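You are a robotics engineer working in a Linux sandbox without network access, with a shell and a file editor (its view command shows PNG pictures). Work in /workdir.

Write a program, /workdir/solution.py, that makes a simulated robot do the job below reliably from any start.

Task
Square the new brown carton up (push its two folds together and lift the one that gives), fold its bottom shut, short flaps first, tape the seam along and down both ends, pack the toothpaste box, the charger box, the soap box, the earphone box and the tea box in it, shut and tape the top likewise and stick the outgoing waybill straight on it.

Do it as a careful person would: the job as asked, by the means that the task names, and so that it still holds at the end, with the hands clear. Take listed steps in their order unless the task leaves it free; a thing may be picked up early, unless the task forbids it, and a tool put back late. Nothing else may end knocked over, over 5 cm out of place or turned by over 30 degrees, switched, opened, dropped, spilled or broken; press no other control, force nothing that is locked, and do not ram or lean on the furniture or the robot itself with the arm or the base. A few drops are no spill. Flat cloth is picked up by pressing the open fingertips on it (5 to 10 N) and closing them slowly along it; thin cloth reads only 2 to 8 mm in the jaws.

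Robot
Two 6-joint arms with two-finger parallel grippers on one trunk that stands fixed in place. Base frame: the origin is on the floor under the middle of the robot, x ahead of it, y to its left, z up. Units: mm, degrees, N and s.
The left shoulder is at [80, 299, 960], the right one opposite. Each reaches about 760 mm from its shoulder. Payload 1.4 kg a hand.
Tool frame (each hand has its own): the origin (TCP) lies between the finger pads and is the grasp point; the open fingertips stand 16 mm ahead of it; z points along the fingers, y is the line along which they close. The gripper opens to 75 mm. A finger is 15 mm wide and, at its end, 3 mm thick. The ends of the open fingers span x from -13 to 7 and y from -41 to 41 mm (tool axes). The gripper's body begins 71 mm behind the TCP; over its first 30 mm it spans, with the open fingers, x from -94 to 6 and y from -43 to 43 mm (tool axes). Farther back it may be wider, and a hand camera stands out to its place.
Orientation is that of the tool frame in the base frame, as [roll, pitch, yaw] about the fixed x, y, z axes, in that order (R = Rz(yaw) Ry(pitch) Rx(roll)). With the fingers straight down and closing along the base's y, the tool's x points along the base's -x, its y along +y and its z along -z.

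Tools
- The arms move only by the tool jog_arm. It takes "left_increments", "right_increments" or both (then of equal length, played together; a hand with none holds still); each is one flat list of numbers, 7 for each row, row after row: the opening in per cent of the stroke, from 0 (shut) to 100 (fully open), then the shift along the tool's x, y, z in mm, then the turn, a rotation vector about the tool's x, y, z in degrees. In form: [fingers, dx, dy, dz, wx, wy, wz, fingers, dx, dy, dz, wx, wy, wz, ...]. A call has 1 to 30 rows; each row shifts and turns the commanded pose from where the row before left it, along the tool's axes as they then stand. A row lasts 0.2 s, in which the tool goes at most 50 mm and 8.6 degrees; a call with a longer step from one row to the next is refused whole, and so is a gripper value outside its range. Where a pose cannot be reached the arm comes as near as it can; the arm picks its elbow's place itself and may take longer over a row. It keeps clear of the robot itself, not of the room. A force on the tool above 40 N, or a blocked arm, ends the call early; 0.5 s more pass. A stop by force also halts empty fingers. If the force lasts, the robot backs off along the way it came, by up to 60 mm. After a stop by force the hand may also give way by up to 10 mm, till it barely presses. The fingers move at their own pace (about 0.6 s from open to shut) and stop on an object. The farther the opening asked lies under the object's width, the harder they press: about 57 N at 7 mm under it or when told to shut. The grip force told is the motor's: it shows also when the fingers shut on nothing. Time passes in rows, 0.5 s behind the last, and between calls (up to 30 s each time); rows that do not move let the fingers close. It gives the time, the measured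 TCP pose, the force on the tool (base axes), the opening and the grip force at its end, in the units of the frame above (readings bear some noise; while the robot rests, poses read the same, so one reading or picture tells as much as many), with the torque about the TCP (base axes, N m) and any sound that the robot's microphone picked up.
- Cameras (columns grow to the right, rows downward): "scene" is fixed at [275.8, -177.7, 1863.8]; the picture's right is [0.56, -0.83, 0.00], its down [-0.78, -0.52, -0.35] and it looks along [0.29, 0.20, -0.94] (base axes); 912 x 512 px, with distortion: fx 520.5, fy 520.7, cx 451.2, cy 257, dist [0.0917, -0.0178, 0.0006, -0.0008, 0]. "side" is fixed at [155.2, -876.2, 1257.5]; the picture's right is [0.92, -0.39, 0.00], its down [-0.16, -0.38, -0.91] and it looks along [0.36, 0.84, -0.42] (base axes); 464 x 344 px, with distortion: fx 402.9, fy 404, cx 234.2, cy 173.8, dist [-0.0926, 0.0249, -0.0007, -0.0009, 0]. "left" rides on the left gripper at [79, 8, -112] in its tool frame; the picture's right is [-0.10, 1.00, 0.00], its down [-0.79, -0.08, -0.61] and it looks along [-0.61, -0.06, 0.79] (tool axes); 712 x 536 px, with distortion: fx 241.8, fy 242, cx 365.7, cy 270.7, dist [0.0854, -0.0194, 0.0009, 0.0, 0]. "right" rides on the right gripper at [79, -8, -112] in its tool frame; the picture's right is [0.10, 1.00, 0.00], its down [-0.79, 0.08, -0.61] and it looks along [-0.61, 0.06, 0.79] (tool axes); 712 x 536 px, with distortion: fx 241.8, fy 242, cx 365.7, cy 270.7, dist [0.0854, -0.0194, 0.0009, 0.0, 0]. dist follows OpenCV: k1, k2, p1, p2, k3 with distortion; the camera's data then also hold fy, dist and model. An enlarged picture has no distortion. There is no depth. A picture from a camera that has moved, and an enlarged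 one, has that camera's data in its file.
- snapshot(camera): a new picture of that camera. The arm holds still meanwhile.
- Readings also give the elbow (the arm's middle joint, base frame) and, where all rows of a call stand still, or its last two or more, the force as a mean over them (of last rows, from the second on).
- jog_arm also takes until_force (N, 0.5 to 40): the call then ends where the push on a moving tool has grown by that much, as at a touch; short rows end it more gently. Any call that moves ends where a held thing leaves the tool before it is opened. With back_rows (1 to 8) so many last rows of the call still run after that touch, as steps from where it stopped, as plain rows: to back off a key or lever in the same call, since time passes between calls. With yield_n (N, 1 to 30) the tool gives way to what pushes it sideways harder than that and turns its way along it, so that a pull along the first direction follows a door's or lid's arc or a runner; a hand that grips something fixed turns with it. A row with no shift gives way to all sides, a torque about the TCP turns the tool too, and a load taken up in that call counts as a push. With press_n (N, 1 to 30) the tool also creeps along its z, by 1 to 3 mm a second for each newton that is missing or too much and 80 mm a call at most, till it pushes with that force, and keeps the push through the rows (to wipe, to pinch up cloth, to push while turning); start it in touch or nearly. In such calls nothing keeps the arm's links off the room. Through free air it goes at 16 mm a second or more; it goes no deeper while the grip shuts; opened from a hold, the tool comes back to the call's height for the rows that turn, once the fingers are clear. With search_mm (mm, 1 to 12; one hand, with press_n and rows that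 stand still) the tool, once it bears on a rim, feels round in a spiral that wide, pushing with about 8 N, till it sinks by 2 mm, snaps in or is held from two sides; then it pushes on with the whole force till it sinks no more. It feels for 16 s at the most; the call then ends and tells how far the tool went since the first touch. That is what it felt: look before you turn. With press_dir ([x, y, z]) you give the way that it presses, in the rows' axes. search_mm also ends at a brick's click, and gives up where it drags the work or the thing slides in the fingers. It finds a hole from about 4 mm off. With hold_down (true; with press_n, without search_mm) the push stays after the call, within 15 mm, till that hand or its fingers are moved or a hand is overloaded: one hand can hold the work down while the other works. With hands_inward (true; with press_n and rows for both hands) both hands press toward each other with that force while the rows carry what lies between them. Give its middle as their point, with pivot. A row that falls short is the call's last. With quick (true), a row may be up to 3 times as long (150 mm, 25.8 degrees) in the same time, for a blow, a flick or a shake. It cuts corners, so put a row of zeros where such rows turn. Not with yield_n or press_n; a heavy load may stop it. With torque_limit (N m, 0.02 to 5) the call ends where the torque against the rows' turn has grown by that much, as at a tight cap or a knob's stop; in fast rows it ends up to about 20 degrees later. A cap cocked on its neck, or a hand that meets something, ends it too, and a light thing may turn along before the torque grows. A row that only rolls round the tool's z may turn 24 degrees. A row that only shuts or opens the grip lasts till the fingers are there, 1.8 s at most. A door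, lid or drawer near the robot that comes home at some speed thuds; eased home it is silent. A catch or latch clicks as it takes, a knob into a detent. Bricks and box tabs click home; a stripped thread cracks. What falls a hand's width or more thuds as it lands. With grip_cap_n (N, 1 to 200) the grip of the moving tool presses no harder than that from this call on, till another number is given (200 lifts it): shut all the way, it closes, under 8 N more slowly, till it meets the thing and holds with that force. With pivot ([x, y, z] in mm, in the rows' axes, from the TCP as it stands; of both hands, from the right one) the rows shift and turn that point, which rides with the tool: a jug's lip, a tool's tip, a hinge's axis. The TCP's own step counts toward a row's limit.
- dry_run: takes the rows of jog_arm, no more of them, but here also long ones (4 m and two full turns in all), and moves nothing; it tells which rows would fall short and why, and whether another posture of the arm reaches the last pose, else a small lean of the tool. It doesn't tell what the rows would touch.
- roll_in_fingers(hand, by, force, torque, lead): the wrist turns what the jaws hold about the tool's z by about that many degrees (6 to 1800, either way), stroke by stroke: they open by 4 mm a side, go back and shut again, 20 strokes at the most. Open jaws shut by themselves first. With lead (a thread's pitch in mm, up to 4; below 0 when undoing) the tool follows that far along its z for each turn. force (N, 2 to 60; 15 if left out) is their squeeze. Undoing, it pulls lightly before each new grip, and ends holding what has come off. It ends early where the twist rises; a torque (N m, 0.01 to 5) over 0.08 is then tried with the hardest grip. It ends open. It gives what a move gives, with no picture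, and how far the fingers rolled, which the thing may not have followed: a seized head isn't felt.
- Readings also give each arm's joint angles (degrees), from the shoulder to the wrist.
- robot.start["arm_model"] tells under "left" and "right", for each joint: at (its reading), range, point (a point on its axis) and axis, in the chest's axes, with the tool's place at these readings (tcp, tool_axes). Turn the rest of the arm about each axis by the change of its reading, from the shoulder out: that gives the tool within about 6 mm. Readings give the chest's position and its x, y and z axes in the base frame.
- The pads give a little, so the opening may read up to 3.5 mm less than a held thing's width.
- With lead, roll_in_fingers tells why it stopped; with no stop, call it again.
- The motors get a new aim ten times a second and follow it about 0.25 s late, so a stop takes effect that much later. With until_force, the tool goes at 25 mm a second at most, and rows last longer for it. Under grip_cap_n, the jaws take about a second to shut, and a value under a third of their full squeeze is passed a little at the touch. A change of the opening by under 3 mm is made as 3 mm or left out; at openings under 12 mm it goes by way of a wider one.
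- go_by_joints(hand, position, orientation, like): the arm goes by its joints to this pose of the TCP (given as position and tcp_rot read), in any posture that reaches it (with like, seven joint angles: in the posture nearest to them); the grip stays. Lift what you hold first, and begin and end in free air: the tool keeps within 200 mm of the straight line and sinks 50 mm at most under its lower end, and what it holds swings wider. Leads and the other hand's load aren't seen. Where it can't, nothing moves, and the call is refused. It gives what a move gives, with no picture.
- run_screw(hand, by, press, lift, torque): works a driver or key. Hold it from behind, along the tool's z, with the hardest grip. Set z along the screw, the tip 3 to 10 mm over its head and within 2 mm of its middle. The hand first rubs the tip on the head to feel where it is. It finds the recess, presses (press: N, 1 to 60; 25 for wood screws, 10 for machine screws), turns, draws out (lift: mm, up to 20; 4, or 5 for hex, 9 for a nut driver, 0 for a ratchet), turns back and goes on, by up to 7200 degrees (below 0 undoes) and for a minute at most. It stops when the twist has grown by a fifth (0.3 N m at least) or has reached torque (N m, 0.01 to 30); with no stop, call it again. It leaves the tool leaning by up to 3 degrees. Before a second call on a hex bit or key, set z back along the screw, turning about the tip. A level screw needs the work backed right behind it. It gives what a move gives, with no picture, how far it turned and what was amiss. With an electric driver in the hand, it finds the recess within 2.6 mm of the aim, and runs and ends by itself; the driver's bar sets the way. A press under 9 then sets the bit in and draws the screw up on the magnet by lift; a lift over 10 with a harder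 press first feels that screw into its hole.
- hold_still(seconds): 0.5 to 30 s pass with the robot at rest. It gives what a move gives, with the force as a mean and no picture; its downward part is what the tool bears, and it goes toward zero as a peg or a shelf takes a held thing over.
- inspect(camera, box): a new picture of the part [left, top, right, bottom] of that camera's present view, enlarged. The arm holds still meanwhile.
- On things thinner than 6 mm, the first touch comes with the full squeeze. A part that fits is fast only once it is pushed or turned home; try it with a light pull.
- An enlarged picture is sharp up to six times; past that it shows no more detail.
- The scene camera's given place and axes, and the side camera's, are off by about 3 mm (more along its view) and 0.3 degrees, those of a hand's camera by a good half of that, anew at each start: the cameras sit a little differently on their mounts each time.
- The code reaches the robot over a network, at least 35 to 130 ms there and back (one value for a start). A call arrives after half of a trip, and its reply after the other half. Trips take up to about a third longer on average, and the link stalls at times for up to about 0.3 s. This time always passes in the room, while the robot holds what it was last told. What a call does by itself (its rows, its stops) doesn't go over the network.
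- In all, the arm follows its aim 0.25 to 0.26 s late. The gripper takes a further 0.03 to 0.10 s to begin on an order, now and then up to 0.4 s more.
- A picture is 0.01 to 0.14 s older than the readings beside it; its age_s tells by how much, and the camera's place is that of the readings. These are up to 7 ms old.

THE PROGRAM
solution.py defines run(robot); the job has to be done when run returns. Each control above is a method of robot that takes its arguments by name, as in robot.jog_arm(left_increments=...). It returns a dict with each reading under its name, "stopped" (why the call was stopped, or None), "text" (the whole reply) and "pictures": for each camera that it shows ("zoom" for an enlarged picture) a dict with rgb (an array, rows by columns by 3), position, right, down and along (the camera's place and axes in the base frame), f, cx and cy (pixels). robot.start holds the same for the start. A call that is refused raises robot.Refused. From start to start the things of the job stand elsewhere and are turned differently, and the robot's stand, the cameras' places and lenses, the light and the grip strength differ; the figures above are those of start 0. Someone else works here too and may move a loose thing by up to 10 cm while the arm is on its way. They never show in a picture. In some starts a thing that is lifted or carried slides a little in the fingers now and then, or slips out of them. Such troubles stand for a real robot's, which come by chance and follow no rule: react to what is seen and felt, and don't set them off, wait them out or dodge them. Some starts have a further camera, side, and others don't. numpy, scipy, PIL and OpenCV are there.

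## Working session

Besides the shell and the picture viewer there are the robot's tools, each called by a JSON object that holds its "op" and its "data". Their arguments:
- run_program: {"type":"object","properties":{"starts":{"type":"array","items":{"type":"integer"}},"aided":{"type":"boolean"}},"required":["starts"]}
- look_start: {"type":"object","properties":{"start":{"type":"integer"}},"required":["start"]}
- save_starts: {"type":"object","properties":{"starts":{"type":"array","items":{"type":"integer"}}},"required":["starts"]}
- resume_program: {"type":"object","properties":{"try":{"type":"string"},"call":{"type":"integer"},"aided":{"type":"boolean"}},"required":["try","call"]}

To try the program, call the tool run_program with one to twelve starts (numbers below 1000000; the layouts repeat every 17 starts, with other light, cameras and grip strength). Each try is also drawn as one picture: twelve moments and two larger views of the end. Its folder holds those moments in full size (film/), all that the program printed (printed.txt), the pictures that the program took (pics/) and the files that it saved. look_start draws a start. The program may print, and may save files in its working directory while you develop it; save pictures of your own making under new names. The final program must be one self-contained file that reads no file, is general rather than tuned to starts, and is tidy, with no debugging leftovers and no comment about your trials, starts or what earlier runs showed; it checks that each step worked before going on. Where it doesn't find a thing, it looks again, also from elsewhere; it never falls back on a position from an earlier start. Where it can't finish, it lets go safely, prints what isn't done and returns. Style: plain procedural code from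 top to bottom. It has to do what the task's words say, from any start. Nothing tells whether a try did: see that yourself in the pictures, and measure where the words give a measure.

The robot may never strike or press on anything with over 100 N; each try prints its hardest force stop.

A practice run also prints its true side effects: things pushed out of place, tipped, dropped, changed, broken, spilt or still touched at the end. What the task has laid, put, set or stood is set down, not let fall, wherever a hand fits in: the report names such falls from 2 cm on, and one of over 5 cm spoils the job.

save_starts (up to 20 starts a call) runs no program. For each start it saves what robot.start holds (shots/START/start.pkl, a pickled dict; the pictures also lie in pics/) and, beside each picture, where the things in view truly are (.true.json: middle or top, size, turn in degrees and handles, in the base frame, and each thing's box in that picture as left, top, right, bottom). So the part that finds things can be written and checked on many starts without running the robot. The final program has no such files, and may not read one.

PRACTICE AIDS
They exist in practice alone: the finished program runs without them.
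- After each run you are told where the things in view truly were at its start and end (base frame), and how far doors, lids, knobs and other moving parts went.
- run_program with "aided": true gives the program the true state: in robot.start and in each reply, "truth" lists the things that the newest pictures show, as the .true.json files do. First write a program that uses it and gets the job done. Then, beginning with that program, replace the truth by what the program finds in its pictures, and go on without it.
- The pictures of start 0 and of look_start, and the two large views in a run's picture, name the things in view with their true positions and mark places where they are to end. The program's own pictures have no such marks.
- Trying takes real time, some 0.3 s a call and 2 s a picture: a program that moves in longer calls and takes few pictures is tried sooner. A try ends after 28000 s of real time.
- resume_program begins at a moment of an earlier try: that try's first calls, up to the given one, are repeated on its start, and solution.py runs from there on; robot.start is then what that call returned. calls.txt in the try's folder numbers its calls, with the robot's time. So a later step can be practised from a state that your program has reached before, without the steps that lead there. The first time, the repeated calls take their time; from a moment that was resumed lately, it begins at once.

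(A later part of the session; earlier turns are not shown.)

```bash
cd /workdir && cat src/k_pack.py src/c_room.py
```

```text
# ---------------------------------------------------------------- packing

# Where each box goes: along the carton, across it, and how high above its floor. The left short flap keeps room to be bent in.
SLOTS = {'toothpaste box': (-20, -37, 0), 'charger box': (7, 31, 0), 'soap box': (-65, 31, 0),
         'earphone box': (-56, 34, 30), 'tea box': (-20, -33, 34)}
PACKING_LEAN = 12


def box_grip(name, along, slant, spin, roll=0):
    """Across a box, in its frame. Rolled fingers go as deep as the table lets the lower one."""
    height = SHAPES[name][0]['size'][2]
    return placed([along, 0, max(height - 27 + abs(slant) / 3, 3 + 35 * abs(sin(roll)) + 8 * abs(sin(slant)))],
                  rot(X, roll) @ rot(Y, -slant) @ lean(spin=spin), TIP)


def in_slot(name):
    """The box as it is set down in the carton, leaning towards the middle, where the hand has room."""
    s, y, z = SLOTS[name]
    lift = SHAPES[name][0]['size'][1] / 2 * sin(PACKING_LEAN)
    return STATE['carton']['pose'] @ pose([s, y, z + lift - HALF_HEIGHT[0]], rot(X, PACKING_LEAN * np.sign(y)))


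def packing_grips(name):
    """The grips on a box, and how much room each leaves the hand in the carton."""
    length, width, _ = SHAPES[name][0]['size']
    grips = np.array([box_grip(name, along, slant, spin) for along in np.linspace(-1, 1, 11) * min(length / 2 - (5.5 if SLOTS[name][0] > 0 else 9), 32)
                      for slant in np.arange(-22.5, 23, 2.5) for spin in (0, 180)])
    ways = [[in_slot(name) @ grip, shift(z=25) @ in_slot(name) @ grip] for grip in grips]
    return grips, rate('left', ways, ROOM + panels(STATE['carton'])[:8], width + 8) - np.abs(grips[:, 0, 3]) / 20


def taking(name, T, grips):
    """How well the left hand gets at a box that lies at T with each of these grips, from either end."""
    return np.array([rate('left', [[end @ grip, lifted('left', 60, end @ grip)] for grip in grips], surroundings(name), 75)
                     for end in (T, end_for_end(T))])


def best_of(what, name, grips, scores):
    """The best grip on a box; the box's known pose is turned end for end where that suits it."""
    both = overall(taking(name, THINGS[name], grips), scores)
    end, k = choose(what, list(np.ndindex(both.shape)), both.ravel())
    THINGS[name] = end_for_end(THINGS[name]) if end else THINGS[name]
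    return grips[k]


def drag_nearer(name, grips):
    """Presses on a box that the fingers cannot get round, and drags it to where they can."""
    find_thing(name, 'left')
    T = THINGS[name]
    top = xf(T, [0, 0, SHAPES[name][0]['size'][2]])
    away = heading(top - JOINTS['left'][0][0])
    others = [part for other, at in THINGS.items() if other != name for part in bulk(other, at)] + [footprint(STATE['carton'])]
    moves = [pose(-far * rot(Z, away + aside) @ X) for far in (45, 80) for aside in range(-180, 180, 24)]
    move = choose('drag a box', moves, [40 + overall(taking(name, move @ T, grips[::3]).max(), 10 + apart(
        bulk(name, move @ T) + bulk(name, blend(T, move @ T, 0.5)), others)) for move in moves])
    presses = [placed(top, lean(away + aside, tilt, spin), TIP) for aside in (-20, 0, 20) for tilt in range(0, 71, 10) for spin in (-90, 0, 90)]
    press = choose('press on a box', presses, overall(rate('left', [[shift(z=25) @ P, P, move @ P] for P in presses], surroundings(name), 0))
                   - [4 * P[2, 2] for P in presses])
    travel('left', shift(z=25) @ press, surroundings(), 0)
    settle('left')
    follow(6, left=(shift(z=-8) @ press, -5 * Z))
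    press = shift(z=min(off_aim('left')[2] - 8, 6)) @ press
    follow(8, left=[(press, -5 * Z), (move @ press, 2.5 * unit(move[:3, 3]) - 5 * Z), move @ press, lifted('left', 30, move @ press)])
    THINGS[name] = move @ T
    find_thing(name, 'left')


def bring_near(name):
    """Moves a box that lies awkwardly to a free place from which it can be packed."""
    options = [(slant, spin, roll) for slant in range(-60, 61, 10) for spin in (0, 180) for roll in range(-12, 13, 4)]
    grips = np.array([box_grip(name, 0, *option) for option in options])
    for _ in range(3):
        if taking(name, THINGS[name], grips).max() < 4:
            drag_nearer(name, grips)
    grip = pick('left', name, lambda: best_of('fetch a box', name, grips, [12 - abs(roll) / 3 - abs(slant) / 30 for slant, _, roll in options]))
    slant, spin, roll = options[int(np.argmin(np.abs(grips - grip).sum((1, 2))))]
    level = box_grip(name, 0, slant, spin, roll / 2)
    grips, scores = packing_grips(name)
    places = [pose([x, y, TABLE], rot(Z, yaw)) for x in range(int(STATE['front']) + 45, 581, 25)
              for y in range(220, int(STATE['left']) - 55, 25) for yaw in range(0, 360, 30)]
    fits = rate('left', [[T @ level, lifted('left', 60, T @ level), T @ grips[np.argmax(scores)]] for T in places], surroundings(), 75)
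    for k in np.flatnonzero(fits > -2):
        blocks = bulk(name, places[k])
        edge = corners(blocks)[..., 0].min() - STATE['front']
        fits[k] = overall(fits[k], room_for(blocks) - 12, apart(blocks, working_room() + [footprint(STATE['carton'])]), edge)
    put('left', name, choose('put a box down', places, fits), level)
    park('left')


def clear_room():
    for name in BOXES:
        if apart(bulk(name, THINGS[name]), working_room()) < -8:
            bring_near(name)


def way_in(low, gap):
    """Poses, from above the flaps down to this one, that keep the hand and the box clear of the carton."""
    C, way = STATE['carton']['pose'], [low]
    steps = [(tilt, along) for tilt in range(0, 16, 3) for along in range(-18, 19, 6)]
    for rise in (30, 35, 35, 35, 35, 40):
        body = xf(way[-1], [0, 0, -100])
        tries = np.array([placed(body + C[:3, :3] @ [along, 0, rise], rot(C[:3, 1], tilt) @ way[-1][:3, :3], [0, 0, -100]) for tilt, along in steps])
        scores = np.minimum(rate('left', tries[:, None], ROOM + panels(STATE['carton'])[:8], gap, ARM['left']['held']), 16)
        way.append(choose('enter the carton', tries, scores - [tilt / 6 + abs(along) / 12 for tilt, along in steps]))
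    return way[::-1]


def lower_in(way):
    """Lowers the held box along its way. While it or the hand comes to rest on something too high, tries again a little aside."""
    for k, aside in enumerate((0 * X, 7 * X, -7 * X, 6 * Y, -6 * Y, 0 * X)):
        poses = list(pose(STATE['carton']['pose'][:3, :3] @ aside) @ way)
        for stations in (poses[1:3], poses[3:5], poses[5:6])[k > 0:]:
            follow(10, 4, left=stations)
            if off_aim('left')[2] < 12:
                settle('left', within=2.5)
        follow(6, left=poses[-1])
        report('in')
        if off_aim('left')[2] < 12 + 6 * k:
            return poses
        debug('again lower')
        relax('left')
        follow(10, 4, left=poses[:1:-1])
    return fail('a box does not go into the carton')


def shove_on(y):
    """Pushes the box that has just been set down on to the left, where the hand has no room to bring it.

    It slides only if its far end already lies on the left bottom flap, whose edge makes a step in the floor.
    """
    way = [STATE['carton']['pose'] @ placed([s, y, z - HALF_HEIGHT[0]], rot(X, 14) @ rot(Y, -slant) @ lean(spin=180), TIP)
           for s, z, slant in ((-32, 54, -14), (-58, 52, -27), (-58, 18, -27), (-42, 18, -18), (-26, 18, -9))]
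    follow(8, 4, left=way[0])
    follow(8, 4, {'left': 33}, left=way[1])
    settle('left', within=2.5)
    follow(8, 4, left=way[2:])
    trim('left', gain=0.7, turning=False)
    follow(left=way[-1])
    report('shoved')
    relax('left')
    follow(8, 4, left=[way[3], way[0]])


def pack_box(name):
    if name not in THINGS:
        return
    grips, scores = packing_grips(name)
    find_thing(name, 'left')
    if np.minimum(taking(name, THINGS[name], grips), scores).max() < min(8, scores.max() - 2):
        bring_near(name)
    grip = pick('left', name, lambda: best_of('pack a box', name, grips, scores))
    gap = SHAPES[name][0]['size'][1] + 9
    way = way_in(in_slot(name) @ grip, gap)
    travel('left', way[0], surroundings())
    settle('left')
    report('above')
    way = lower_in(way)
    let_go('left', gap / 0.75)
    if name == 'charger box':
        shove_on(SLOTS[name][1])
    follow(10, 4, left=way[-2 - (name == 'charger box')::-1])
    report('out')
    withdraw()
    debug_inside()


# ---------------------------------------------------------------- the room

# A thing's parts: where they lie in its frame, their length, width and top, and their colour beside the table's.
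# A box also has its ink: light or dark, and how long the two rows of its name are.
SHAPES = {
    'toothpaste box': [dict(at=(0, 0), size=(145, 40, 34), colour=(-0.42, 0.06, -0.1), ink=(1, 70, 62))],
    'charger box': [dict(at=(0, 0), size=(75, 52, 34), colour=(0.14, 0.08, 0.25), ink=(-1, 47, 48))],
    'soap box': [dict(at=(0, 0), size=(80, 52, 30), colour=(0.56, 0.24, -0.25), ink=(-1, 30, 35))],
    'earphone box': [dict(at=(0, 0), size=(72, 50, 28), colour=(0.14, 0.09, -0.95), ink=(1, 29, 50))],
    'tea box': [dict(at=(0, 0), size=(68, 50, 40), colour=(-0.25, -0.28, -0.25), ink=(1, 31, 46))],
    'gun': [dict(at=(0, 0), size=(130, 22, 43), colour=(-0.22, 0.46, -0.4)),
            dict(at=(124.5, 27.4), size=(108, 108, 52), colour=(0.58, -0.5, -0.25), round=True),
            dict(at=(124.5, 27.4), size=(76, 76, 54), colour=(-0.2, 0.45, -0.35), round=True)],
    'feeder': [dict(at=(0, 0), size=(105, 118, 75), colour=(0.1, 0.17, -0.95)),
               dict(at=(-36, 0), size=(94, 60, 75), colour=(0.14, 0.08, 0.2))],
}
GUN_HEAD = dict(at=(160, -18), size=(168, 60, 52))
BOXES = [name for name in SHAPES if name.endswith('box')]
WEIGHTS = {'gun': (3.3, (115, 10, 23)), **{name: (0.7, (0, 0, 17)) for name in BOXES}}
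THINGS = {}
PARKED = {hand: pose([200, 300 * SIDE[hand], 1010], lean()) for hand in HANDS}
ROOM = PLATFORM + [block([-50, 0, 1300], 0, [70, 70, 900]), block([60, 300, 920], 0, [100, 100, 160]),
                   block([60, -300, 920], 0, [100, 100, 160]), block([700, 0, TABLE - 50], 0, [1100, 3000, 100])]
ANYTHING = block([700, 0, TABLE], 0, [1100, 3000, 156])


def bulk(name, T):
    """The blocks that a thing fills when it lies at T."""
    parts = SHAPES[name][:2] + [GUN_HEAD] * (name == 'gun')
    return [(xf(T, [*part['at'], part['size'][2] / 2]), T[:3, :3], np.array(part['size']) / 2) for part in parts]


def surroundings(*but):
    """Everything that an arm has to keep clear of, but for the things named."""
    blocks = ROOM + STATE['walls'] + [part for name, T in THINGS.items() if name not in but for part in bulk(name, T)]
    return blocks if 'carton' in but else blocks + panels(STATE['carton'])


def apart(blocks, others):
    """How far upright blocks stay from other ones, seen from above; below zero where they overlap."""
    gaps = [1e3]
    for middle, turn, half in blocks:
        for other_middle, other_turn, other_half in others:
            ways = np.r_[turn.T[:2], other_turn.T[:2]]
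            gaps.append((np.abs(ways @ (middle - other_middle)) - np.abs(ways @ turn) @ half - np.abs(ways @ other_turn) @ other_half).max())
    return min(gaps)


def room_for(blocks):
    return apart(blocks, [part for name, T in THINGS.items() for part in bulk(name, T)])


def choose(what, options, scores):
    """The best option; after a trouble, any one that is nearly as good."""
    scores = np.asarray(scores, float)
    best = int(np.argmax(scores + 5 * np.random.random(len(scores)) * (scores > 0) * (STATE['retries'] > 0)))
    debug(what, round(scores[best]), options[best] if np.ndim(options[best]) < 2 else best) if 'enter' not in what else 0
    if scores[best] < -2:
        fail(f'no room to {what}')
    return options[best]


def free_hands():
    return [hand for hand in HANDS if not ARM[hand]['load']]


def park(hand, opening=None):
    travel(hand, PARKED[hand], surroundings(), opening)


def back_off(hand):
    """Opens fingers that pinch something, and draws them back and up as far as the arm can."""
    if np.linalg.norm(xf(ARM[hand]['aim'], TIP) - xf(PARKED[hand], TIP)) < 30:
        return
    relax(hand)
    follow(12, **{hand: where(hand)})
    if ARM[hand]['held'] is None and finger_gap(hand) > 1:
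        fingers(4, **{hand: min(100, finger_gap(hand) / 0.75 + 25)})
    for step in (lambda T: T @ shift(z=-35), lambda T: shift(z=25) @ T):
        T = eased(hand, step(ARM[hand]['aim']))
        if rate(hand, [[T]], ROOM + STATE['walls'], finger_gap(hand), None, other_arm(hand))[0] > 0:
            follow(10, **{hand: T})


def bring(poses, opening):
    """Takes both hands to their poses, first the one whose place is the freer."""
    first, second = sorted(poses, key=lambda hand: -clearance(hand, solve(hand, poses[hand]), [], 40, None, other_arm(hand))[0])
    if clearance(first, solve(first, poses[first]), [], 40, None, other_arm(first))[0] < 15:
        park(second)
    for hand in (first, second):
        travel(hand, poses[hand], surroundings(), opening[hand] if isinstance(opening, dict) else opening)
    settle(*poses)
```

```bash
cd /workdir && cat src/i_pick.py src/j_tape.py
```

```text
# ---------------------------------------------------------------- picking and placing

def end_for_end(T):
    return T @ pose(np.zeros(3), rot(Z, 180))


def change(A, B):
    return np.linalg.norm(B[:2, 3] - A[:2, 3]) + abs(wrap(heading(B[:3, 0]) - heading(A[:3, 0])))


def search_near(name, views):
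    """Looks for a thing round its known place. Tells how well it is seen, and where."""
    old = THINGS[name]
    if name in BOXES:
        T = match_print(name, views[0], old, 130, range(0, 360, 6), 2)[1]
        match, T = match_print(name, views[0], T, 4, range(-4, 5), 0.8)
        score, T = match - 0.25, T if T[:3, 0] @ old[:3, 0] > 0 else end_for_end(T)
    else:
        score, T = search(name, views, old[:2, 3], (130, 130), heading(old[:3, 0]) + np.arange(-48, 49, 12))
    debug('  near', name, round(score, 2), (T[:2, 3] - old[:2, 3]).round(), round(wrap(heading(T[:3, 0]) - heading(old[:3, 0]))))
    return score, T


def find_thing(name, hand):
    """Finds a thing exactly with a hand's camera. While it is not seen, searches the whole table and looks from elsewhere."""
    for choice in range(4):
        middle = corners(bulk(name, THINGS[name])).mean((0, 1))
        views = look_from(hand, middle, (260, 300, 340), surroundings(), choice)
        score, T = search_near(name, views) if views else (0, None)
        if score > 0.44 - 0.04 * choice or score > 0.35 and change(THINGS[name], T) < 18:
            THINGS[name] = T
            return
        park(hand)
        views.append(look('scene'))
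        look_round(views, surroundings())
        THINGS[name] = search_table(name, views)[1]
    fail(f'the {name} is not to be seen')


def held_balls(name, grip):
    """Balls, in the tool's frame, that fill a thing held thus."""
    balls = []
    for middle, _, half in bulk(name, np.eye(4)):
        radius = min(half[1], half[2]) + 2
        counts = np.ceil(half[:2] / radius).astype(int)
        xs, ys = (np.linspace(-1, 1, count) * max(side - radius, 0) for count, side in zip(counts, half))
        balls += [(*xf(inv(grip), middle + [x, y, 0]), radius) for x in xs for y in ys]
    return np.array(balls)


def holds(hand, name):
    return abs(finger_gap(hand) + 0.5 - SHAPES[name][0]['size'][1]) < 6


def looks_alike(name, earlier, view):
    """Tells whether two close pictures agree, as far as they show it, on the pattern of a thing's top where it should lie."""
    patterns = []
    for seen, rim_width in ((earlier, 6), (view, 12)):
        rows = []
        for part in SHAPES[name][:2]:
            reach = [np.arange(-size // 2 - rim_width, size // 2 + rim_width) for size in (part['size'][0], max(SHAPES[name][-1]['size'][1], part['size'][1]))]
            points = grid(THINGS[name] @ shift(*part['at'], part['size'][2]), *reach)
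            image, shown = sample(seen, tint(seen).transpose(1, 2, 0), points) * np.float32([2, 2, 1]), grow(unhidden(seen, points) > 0.01, -4)
            rows.append(np.dstack([(cv2.GaussianBlur(image, (0, 0), 1.5) - cv2.GaussianBlur(image, (0, 0), 5)) * shown[..., None], shown]))
        patterns.append(rows)
    sums = sum(np.array([cv2.matchTemplate(*map(np.ascontiguousarray, pair), cv2.TM_CCORR) for pair in (
        (b[..., :3], a[..., :3]), (b[..., 3], (a[..., :3] ** 2).sum(2)), ((b[..., :3] ** 2).sum(2), a[..., 3]))]) for a, b in zip(*patterns))
    debug('  alike', np.max(sums[0] / np.sqrt(sums[1] * sums[2] + 1)).round(2), sums[1].max().round())
    return sums[1].max() < 6 or np.max(sums[0] / np.sqrt(sums[1] * sums[2] + 1)) > 0.35


def reach_round(hand, name, grip, wary):
    """Lowers the open fingers round a thing. Tells whether they got there; when wary, also whether it has stayed in its place."""
    view = look(hand)
    score, T = search_near(name, [view, look('scene')])
    if change(THINGS[name], T) < 15 and score > 0.3:
        THINGS[name] = T
    elif wary:
        return False
    for height in (48, 20, 0):
        follow(12 if height > 20 else 8, **{hand: lifted(hand, height, THINGS[name] @ grip)})
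        if height < 48 and off_aim(hand)[2] > 8:
            return False
        if height != 20:
            settle(hand)
            earlier, view = view, look(hand)
            if wary and not looks_alike(name, earlier, view):
                return False
    return True


def pick(hand, name, best_grip, opening=100):
    """Takes a thing by the grip that suits where it lies, and lifts it. Gives that grip, in the thing's frame."""
    for attempt in range(6):
        before = THINGS[name]
        find_thing(name, hand)
        wary = attempt == 0 or change(before, THINGS[name]) > 15
        grip = best_grip()
        travel(hand, lifted(hand, 85, THINGS[name] @ grip), surroundings(), opening)
        if reach_round(hand, name, grip, wary):
            fingers(5, **{hand: 0})
            debug('  gap', finger_gap(hand), off_aim(hand).round(1))
            if holds(hand, name):
                weight, centre = WEIGHTS[name]
                ARM[hand].update(held=held_balls(name, grip), weight=[(weight * Z, xf(inv(grip), centre))], load=(name, THINGS.pop(name), grip))
                follow(12, **{hand: lifted(hand, 70)})
                return grip
            fingers(4, **{hand: opening})
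        debug('again pick')
        follow(15, **{hand: lifted(hand, 85, THINGS[name] @ grip)})
    return fail(f'the {name} cannot be gripped')


def let_go(hand, opening):
    ARM[hand].update(held=None, load=None, weight=[], point=TIP, trim=np.zeros(6))
    send({hand: [command(hand, ARM[hand]['q'])] * 2})
    fingers(4, **{hand: opening})


def put(hand, name, T, grip):
    """Sets the held thing down on the table at T."""
    travel(hand, lifted(hand, 45, T @ grip), surroundings())
    settle(hand)
    follow(8, **{hand: T @ grip})
    let_go(hand, 90)
    THINGS[name] = T
    follow(15, **{hand: lifted(hand, 85)})


# ---------------------------------------------------------------- taping

ROLLER = np.array([230.0, -34, 28])
TAIL = 43      # the tape goes this far down the ends; from top and bottom it then nearly meets
TAPE_WAY = [(-160, -TAIL, 0), (-125, 0, 0), (-100, 12, 3), (-30, 12, 20), (40, 12, 35), (110, 12, 50), (137, -10, 54), (126, -TAIL, 54), (200, 15, 30)]


def gun_grip(slant, reverse):
    """On the handle, as near to the roll as the fingers' sloping backs allow."""
    along = 42 if reverse else min(42, 23 + slant)
    return pose([along, 0, 25 if reverse else 30], rot(Y, -slant) @ lean(spin=180 * reverse))


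def carrying_grip(*places):
    slants = range(40, 0, -5)
    scores = rate('right', [[up @ T @ gun_grip(slant, False) for T in places for up in (np.eye(4), shift(z=85))] for slant in slants],
                  surroundings('gun'), 60)
    return gun_grip(choose('take the gun', slants, np.minimum(scores, 12)), False)


def gun_at(s, z, tilt):
    """The gun with its roller at s along the seam and z over the lid, its handle tilted forward from upright."""
    return STATE['carton']['pose'] @ placed([s, 0, z + LID], rot(Y, tilt) @ np.array([-Z, -X, Y]).T, ROLLER)


def gun_stand():
    """A free place where the gun can be put with one grip and taken with the reverse one, which taping needs."""
    site = work_site()
    box = [block([*site[:2] - [10, 8], TABLE], site[2], [LENGTH + 50, WIDTH + 50, 320])]
    places = [pose([x, y, TABLE], rot(Z, yaw)) for x in range(220, 561, 20) for y in range(-480, -139, 20)
              for yaw in (*range(-110, -39, 10), *range(40, 111, 10))]
    scores = np.full(len(places), 20.0)
    for grip, later in ((carrying_grip(THINGS['gun']), []), (gun_grip(0, True), box), (gun_grip(20, True), box)):
        scores = np.minimum(scores, rate('right', [[T @ grip, shift(z=85) @ T @ grip] for T in places], surroundings('gun') + later, 60))
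    for k in np.flatnonzero(scores > -2):
        blocks = bulk('gun', places[k])
        x, y, _ = corners(blocks).reshape(-1, 3).T
        others = box + bulk('feeder', THINGS['feeder'])
        scores[k] = min(scores[k], apart(blocks, others), x.min() - STATE['front'] + 20, y.min() - THINGS['feeder'][1, 3] + 80)
        scores[k] += 0.1 * min(apart(blocks, box), 60)
    return choose('turn the gun', places, scores)


def move_gun(goal):
    grip = pick('right', 'gun', lambda: carrying_grip(THINGS['gun'], goal), 90)
    put('right', 'gun', goal, grip)


def take_gun():
    """Takes the gun from its stand in the reverse grip."""
    def best_grip():
        grips = [gun_grip(slant, True) for slant in range(0, 26, 5)]
        return choose('hold the gun', grips, np.minimum(
            rate('right', [[THINGS['gun'] @ grip] for grip in grips], surroundings('gun'), 60) + 15,
            rate('right', [[gun_at(*at) @ grip for at in TAPE_WAY] for grip in grips], ROOM + STATE['walls'], 22)))

    grip = pick('right', 'gun', best_grip, 90)
    ARM['right']['point'] = xf(inv(grip), ROLLER)
    return grip


def hold_seam():
    """Presses both long flaps shut with the left hand's open fingers."""
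    C = STATE['carton']['pose']

    def above(tilt, height):
        return C @ placed([45, 0, LID + 5 + height], lean(180, tilt), TIP)

    tilts = (30, 35, 40, 45)
    tilt = choose('hold the seam', tilts, rate('left', [[above(t, 0), above(t, 60)] for t in tilts], surroundings('carton'), 55) + np.array(tilts) / 2)
    travel('left', above(tilt, 60), surroundings(), 70)
    settle('left')
    if carton_moved():
        return hold_seam()
    follow(8, left=[above(tilt, 35), (above(tilt, 15), -9 * Z), (above(tilt, 0), -18 * Z)])
    STATE['carton'] = with_folds(STATE['carton'], (2, 3), 90)
    report('held')


def hold_lid(grip):
    """Moves the left hand to the lid's far edge, out of the gun's way, and holds the carton down there."""
    C = STATE['carton']['pose']
    other = as_obstacle('right', posture('right', np.array([gun_at(*at) @ grip for at in TAPE_WAY[3:]])), 22, ARM['right']['held'])
    places = [C @ placed([s, -66, LID + 3], lean(towards, tilt, spin), TIP) for s in (-20, 20, 60)
              for towards in range(60, 151, 15) for tilt in (25, 35, 45) for spin in range(-180, 180, 30)]
    T = choose('hold the lid', places, rate('left', [[T, shift(z=45) @ T] for T in places], surroundings('carton'), 0, None, other))
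    follow(10, left=[ARM['left']['aim'], lifted('left', 14), lifted('left', 50, pose(40 * C[:3, 0]) @ ARM['left']['aim'])])
    travel('left', shift(z=45) @ T, surroundings(), 0)
    settle('left')
    follow(8, left=[T, (T, -14 * Z)])


def seen_grip(grip, least):
    """The grip, corrected by how far aside the scene camera sees the orange band on the gun's roll and roller."""
    G = where('right') @ inv(grip)
    view = look('scene', xf(G, [170, 0, 28]), 140)
    facing = heading(xf(inv(G), view_pose(view)[:3, 3]) - ROLLER)
    lines = np.array([middle + radius * rot(Z, facing + angle) @ X for middle, radius in (([*SHAPES['gun'][1]['at'], 28], 54), (ROLLER, 12))
                      for angle in range(-50, 51, 10)])
    warmth = sample(view, np.clip(tint(view)[0] - tint(view)[1], 0, 1.1), xf(G, lines[:, None] + np.arange(-66, 67)[:, None] * Z))
    steps = cv2.blur(warmth[:, 4:] - warmth[:, :-4], (3, 1))
    band = np.sqrt(np.maximum(steps[:, :-48], 0) * np.maximum(-steps[:, 48:], 0)).mean(0)
    debug_gun(grip, np.argmax(band) - 40, band.max())
    if band.max() > least:
        grip = shift(z=40 - np.argmax(band)) @ grip
    return grip


def lay_tape(grip):
    """Rolls the tape up the right end, along the seam and down the left end, and cuts it. It sticks only right on the seam."""
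    C = STATE['carton']['pose']

    def roll(s, z, tilt, inward=0, down=0, gain=0.7):
        force = C[:3, :3] @ [inward, 0, -down]
        ARM['right']['point'] = xf(inv(grip), ROLLER)
        follow(8, 3, right=(gun_at(s, z, tilt) @ grip, force), left=(ARM['left']['aim'], ARM['left']['force'] * Z - 0.5 * force * [1, 1, 0]))
        trim('right', unit(force) if force.any() else None, gain)
        s, side, z = xf(inv(C) @ where('right'), ARM['right']['point'])
        debug('  roll', np.round([s, side, z - LID]), round(tilt), *debug_sounds())
        return s, z - LID

    travel('right', gun_at(-165, -TAIL, 0) @ grip, surroundings())
    settle('right')
    grip, start = seen_grip(grip, 0.08), len(STATE['heard'])
    for s, push in ((-150, 0), (-140, 0), (-125, 2), (-123, 5), (-121, 6.5), (-119, 8)):
        wall = roll(s, -TAIL, 0, push)[0]
        if push >= 5 and heard('rip', start):
            break
    else:
        fail('the tape does not stick')
    for z, push in ((-28, 5), (-14, 4), (0, 2.5), (8, 2), (14, 2), (20, 2), (26, 2)):
        s, height = roll(wall, z, 0, push, gain=0.5)
        if s > wall + 7:
            break
    s = max(s, wall + 20)
    roll(s, height, 2, gain=0)
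    roll(s + 3, 15, 3, down=4, gain=0.5)
    top = roll(s + 6, 15, 4, down=8, gain=0.5)[1]
    for s in np.arange(s + 26, -29, 22):
        top = roll(s, top, (s + 115) / 5, down=8)[1]
    report('first part')
    hold_lid(grip)
    for k, s in enumerate(np.linspace(s, 95, 6)[1:]):
        grip = grip if k % 2 else seen_grip(grip, 0.18)
        top = roll(s, top, (s + 115) / 4.3, down=8)[1]
    report('second part')
    save('edge')
    roll(108, top, 52, down=5, gain=0.5)
    roll(114, top, 52, down=1, gain=0.3)
    for s, z in ((128, 0), (138, -12), (138, -27), (129, -29)):
        roll(s, top + z, 54, gain=0.4)
    end = len(STATE['heard'])
    roll(125, top - 29, 54, -2, gain=0.4)
    wall = roll(124, top - 29, 54, -5, gain=0.4)[0]
    for z in (-39, -48, -TAIL - 10, -TAIL - 10, -TAIL - 10):
        wall, height = roll(wall, top + z, 54, -5, gain=0.6)
        if height < top - TAIL - 7:
            break
    report('far wall')
    whole = heard('rip', end) and not heard('snap', start) and height < top - TAIL
    relax('right')
    for at in ((wall + 8, height + 3, 54), (150, -35, 45), (185, -15, 35), (200, 15, 30), (200, 50, 30)):
        roll(*at, gain=0)
    follow(10, left=[ARM['left']['aim'], lifted('left', 60)])
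    report('cut')
    if not whole:
        fail('the tape does not run from end to end')


def tape_seam():
    grip = take_gun()
    hold_seam()
    STATE['gun'] = grip
    save('gun')
    lay_tape(grip)
    park('left')
    put('right', 'gun', STATE['stand'], grip)
    park('right')
    find_carton(corner=3)
    report('taped')
```

```bash
cd /workdir && cat src/l_label.py src/m_run.py
```

```text
# ---------------------------------------------------------------- the waybill
# Its frame lies in its middle: x points from the end that overhangs the feeder to the other one.

LABEL = np.array([47.0, 30, 0])
PINCH = np.array([-33.0, 0, 0])
FREE_LENGTH = 80.0
LAYING_DIP = 35


def label_site():
    return np.array([max(410, STATE['front'] + 125), 40, 47])


def label_place():
    """On the far long flap, beside the seam, as the card shows."""
    return STATE['carton']['pose'] @ shift(0, -38, LID)


def label_grip(skew, flip):
    return placed(PINCH - min(skew / 2.3, 20) * Y, rot(Z, skew) @ axes(X, flip * Z), TIP)


def raised(T, dip, up, ahead=0, roll=0):
    """The label with its pinched end raised and shifted from T, and its free end dipping."""
    return T @ placed(PINCH + [ahead, 0, up], rot(X, roll) @ rot(Y, dip), PINCH)


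def see_label(view, T, leeway):
    """Shifts and turns the label's pose until it fits the white patch that is seen there; None if none does."""
    def sheet(values):
        return pose(T[:3, 3] + values[:3], rot(Z, values[3]) @ T[:3, :3])

    def filled(pixels):
        return cv2.fillConvexPoly(np.zeros(light.shape, 'u1'), cv2.convexHull(pixels.astype('i4')), 1) > 0

    def cover(S):
        return filled(project(view, xf(S, CUBE * LABEL)))

    red, blue, light = tint(view)
    scale = view['lens'][0, 0] / np.linalg.norm(view_pose(view)[:3, 3] - T[:3, 3])
    white = (np.hypot(red - 0.14, blue - 0.08) < 0.11) & (light > -0.3)
    size = int(4 * scale) + 1
    for patch in patches(grow(grow(grow(white, size), -2 * size), size), 700 * scale ** 2):
        if np.mean(patch[cover(T)]) < 0.15:
            continue
        hull = filled(np.argwhere(patch)[:, ::-1])
        border = np.argwhere(patch & ~grow(hull, -2))[:, ::-1]
        seen = [(view, sight_lines(view, np.random.default_rng(0).permutation(border)[:200]))]
        values, gaps = fit(lambda p: ray_gaps(seen, [(sheet(p)[:3, 3], sheet(p)[:3, :3], LABEL)]), np.zeros(4), leeway, (15, 5, 1.5))
        shared = np.sum(hull & cover(sheet(values))) / np.sum(hull | cover(sheet(values)))
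        debug('  label', values.round(1), round(np.mean(np.abs(gaps) < 2), 2), round(shared, 2))
        if np.mean(np.abs(gaps) < 2) > 0.6 and shared > 0.65:
            return sheet(values)
    return None


def take_label():
    """Pinches the overhanging end and peels the label off the feeder. Gives the grip, in the label's frame, and where to aim it."""
    options = [(skew, flip, dip, roll) for skew in range(-15, 61, 15) for flip in (1, -1) for dip in range(15, 66, 5) for roll in range(-40, 21, 10)]
    laying = rate('right', [[raised(label_place(), LAYING_DIP, up) @ label_grip(*o[:2]) for up in (8, 70)] for o in options], surroundings(), 10)
    cost = np.array([abs(skew) / 6 + dip / 10 + abs(roll) / 4 for skew, _, dip, roll in options])

    def stations(T, skew, flip, dip, roll):
        """The hand before the pinch, in it, and as it peels."""
        back = [pose(-far * T[:3, :3] @ rot(Z, skew) @ X) for far in (35, 30, 0, 0, 0)]
        up = min(5, 14 * cos(roll) * cos(dip) / sin(dip) - 10)
        return [B @ raised(T, dip, *at, roll) @ label_grip(skew, flip) for B, at in zip(back, ((35, 0), (up, 0), (up, 0), (25, -2), (55, 5)))]

    for _ in range(4):
        find_thing('feeder', 'right')
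        T = THINGS['feeder'] @ shift(-36, 0, 75)
        taking = rate('right', [stations(T, *option) for option in options], surroundings('feeder'), 34)
        option = choose('pinch the label', options, 10 * np.minimum(taking, 3) + np.minimum(np.minimum(taking, laying), 12) + 36 - cost)
        grip = label_grip(*option[:2])
        travel('right', stations(T, *option)[0], surroundings(), 45)
        settle('right')
        T = see_label(look('right', T[:3, 3], 90), T, [15, 15, 10, 5])
        if T is None:
            continue
        way = stations(T, *option)
        for station in way[1:3]:
            follow(8, right=station)
            settle('right')
        fingers(5, right=0)
        relax('right')
        follow(6, right=way[3:] + [lifted('right', 50, way[-1])])
        ARM['right']['held'] = np.array([(*xf(inv(grip), [x, y, 0]), 16) for x in (-15, 10, 35) for y in (-15, 15)])
        aim = hang_label(grip)
        if aim is not None:
            return grip, aim
        ARM['right']['held'] = None
    fail('the waybill does not come off the feeder')


def hang_label(grip):
    """Brings the label over its place and turns it straight. Gives that place as the arm has to aim at it, or None if no label is seen."""
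    aim = label_place()
    hanging = raised(aim, LAYING_DIP + 8, 75, 18)
    travel('right', raised(aim, LAYING_DIP, 75, 18) @ grip, surroundings())
    if carton_moved():
        return hang_label(grip)
    for attempt in range(5):
        settle('right')
        T = see_label(look('scene', hanging[:3, 3], 130), hanging, [15, 15, 5, 8])
        if T is None:
            return aim if attempt else None
        if np.linalg.norm((T - hanging)[:2, 3]) < 4 and abs(wrap(heading(T[:3, 0]) - heading(hanging[:3, 0]))) < 1:
            break
        aim = blend(aim, hanging @ inv(T) @ aim, 0.8)
        follow(6, 2, right=raised(aim, LAYING_DIP, 75, 18) @ grip)
    return aim


def label_presser(ends, right_pose):
    """Gives the left hand's station for a point over the label, in the rotation that suits this stretch of it."""
    P = label_place()
    turns = [lean(heading(-P[:3, 0]) + aside, tilt, spin) for aside in range(0, 121, 10) for tilt in range(10, 46, 5) for spin in (-90, 90)]
    scores = rate('left', [[placed(xf(P, [x, y, up]), turn, TIP) for x in ends for y in (-24, 24) for up in (0, 30)] for turn in turns],
                  surroundings('carton'), 0, None, as_obstacle('right', posture('right', right_pose), 10))
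    turn = choose('press on the label', turns, overall(scores) + 20 * np.abs([P[:3, 1] @ turn[:, 0] for turn in turns]))
    return lambda x, y, up, force=np.zeros(3): (placed(xf(P, [x, y, up]), turn, TIP), force)


def lay_label():
    """Lays the label down from its free end, pins it with the left hand and draws the right fingers out."""
    if STATE['retries'] and label_on_carton() is not None:
        return
    grip, aim = take_label()
    low, along = raised(aim, LAYING_DIP, 8) @ grip, label_place()[:3, 0]
    left = label_presser((45, 4), low)
    ARM['right']['held'] = None
    for up in (50, 36, 22, 10):
        follow(5, right=raised(aim, LAYING_DIP, up, FREE_LENGTH - 1 - np.sqrt(FREE_LENGTH ** 2 - up ** 2)) @ grip)
        settle('right', within=2.5 if up > 20 else 8)
    travel('left', left(38, 0, 30)[0], surroundings(), 0)
    settle('left')
    for x in (38, 22, 6):
        follow(8, left=[ARM['left']['aim'], lifted('left', 8), left(x, 0, 8), left(x, 0, 0), left(x, 0, 0, -10 * Z)])
    relax('right')
    follow(4, openings={'right': 16}, right=[shift(z=4) @ low] * 4 + [pose(8 * Z - 35 * along) @ low, pose(30 * Z - 60 * along) @ low])
    follow(12, left=[ARM['left']['aim'], lifted('left', 50)])
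    withdraw()
    find_label()


def label_on_carton():
    return see_label(look('scene', label_place()[:3, 3], 130), label_place(), [15, 15, 1, 8])


def find_label():
    for _ in range(3):
        T = label_on_carton()
        if T is not None:
            return T
    return fail('the waybill is not seen on the carton')


def rub_label():
    """Wipes the label on in short strokes, so that a fingertip which sticks cannot drag the carton. The right hand holds that."""
    P = label_place()
    along = P[:3, 0]
    aside = xf(inv(P), find_label()[:3, 3])
    holds_at = [placed(xf(P, [-92, 0, 0]), lean(heading(along) + towards, tilt), TIP) for towards in range(-45, 46, 15) for tilt in (40, 50, 60)]
    holding = choose('hold the carton', holds_at, overall(rate('right', [[T, shift(z=30) @ T] for T in holds_at], surroundings('carton'), 0))
                     + 10 * (np.array(holds_at)[:, :3, 2] @ along))
    left = label_presser((45, -48), holding)
    bring({'left': left(43, 0, 30)[0], 'right': shift(z=30) @ holding}, 0)
    follow(8, right=[holding, (holding, -12 * Z)])

    def press(x, y):
        x, y = aside[:2] + [x, y]
        return [ARM['left']['aim'], lifted('left', 10), left(x, y, 10), left(x, y, 0), left(x, y, 0, -6 * Z)]

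    for x in (-8, -24, -40):
        follow(10, left=press(x, 0))
        report('dab')
    for y in (0, -12, 12, -23, 23):
        for x in (-43, -1):
            follow(10, left=press(x, y) + [left(aside[0] + x + 44, aside[1] + y, 0, 4 * along - 6 * Z)])
            report('stroke')
    follow(12, left=[ARM['left']['aim'], lifted('left', 50)], right=[holding, lifted('right', 50, holding)])
    withdraw()
    if abs(wrap(heading(find_label()[:3, 0]) - seam_heading(STATE['carton']))) > 5:
        fail('the waybill does not lie straight on the carton')


# ---------------------------------------------------------------- the job

def recover():
    """Frees both hands after a trouble. What they still hold goes back where it was taken; what they lost lies somewhere below."""
    for hand in HANDS:
        if ARM[hand]['load'] and not holds(hand, ARM[hand]['load'][0]):
            name, _, grip = ARM[hand]['load']
            T = where(hand) @ inv(grip)
            if name not in BOXES or not is_upright(STATE['carton']) or apart([block(T[:3, 3], 0, [1, 1, 1])], [footprint(STATE['carton'])]) > 0:
                THINGS[name] = pose([*T[:2, 3], TABLE], rot(Z, heading(T[:3, 0])))
            ARM[hand].update(held=None, load=None, weight=[])
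        with suppress(RuntimeError):
            back_off(hand)
    for hand in sorted(HANDS, key=lambda hand: bool(ARM[hand]['load'])):
        if ARM[hand]['load']:
            put(hand, *ARM[hand]['load'])
        ARM[hand].update(held=None, point=TIP)
        with suppress(RuntimeError):
            park(hand)


def attempt(step, *arguments):
    """Does a step; after a trouble, frees the hands, finds the carton again and starts the step anew."""
    for retries in range(4):
        STATE['retries'] = retries
        try:
            if retries:
                recover()
                if 'carton' in STATE:
                    withdraw((), 8)
            step(*arguments)
            return
        except (RuntimeError, STATE['robot'].Refused) as trouble:
            debug('again:', trouble)
            last = trouble
    raise last


def lay_gun_ready():
    STATE.setdefault('home', THINGS['gun'])
    STATE['stand'] = gun_stand()
    move_gun(STATE['stand'])
    park('right')


def put_gun_back():
    move_carton(label_site(), 80)
    move_gun(STATE['home'])


STEPS = (('find the things', survey),
         ('lay the tape gun ready', lay_gun_ready),
         ('make room for the carton', clear_room),
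         ('square the carton up', square_up),
         ('stand it bottom up', stand_up, 14),
         ('fold the left bottom flap', fold_left_flap),
         ('fold the right bottom flap', fold_right_flap, False),
         ('fold the long bottom flaps', fold_long_flaps),
         ('tape the bottom', tape_seam),
         ('lay the carton on its side', lay_on_side),
         ('stand it on its bottom', stand_up, 0),
         *((f'pack the {name}', pack_box, name) for name in SLOTS),
         ('fold the left top flap', fold_left_flap),
         ('fold the right top flap', fold_right_flap, True),
         ('fold the long top flaps', fold_long_flaps),
         ('tape the top', tape_seam),
         ('put the tape gun back', put_gun_back),
         ('lay the waybill on', lay_label),
         ('rub the waybill down', rub_label))


def run(robot, first=0):
    if not first:
        begin(robot)
    for k, (name, *step) in list(enumerate(STEPS))[first:]:
        debug('STEP', k, name)
        try:
            attempt(*step)
        except (RuntimeError, robot.Refused) as trouble:
            with suppress(RuntimeError, robot.Refused):
                recover()
            print(f'Stopped: {trouble}. Not done:', '; '.join(name for name, *_ in STEPS[k:]))
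            return
        save(f's{k + 1}')
    print('Done.')
```

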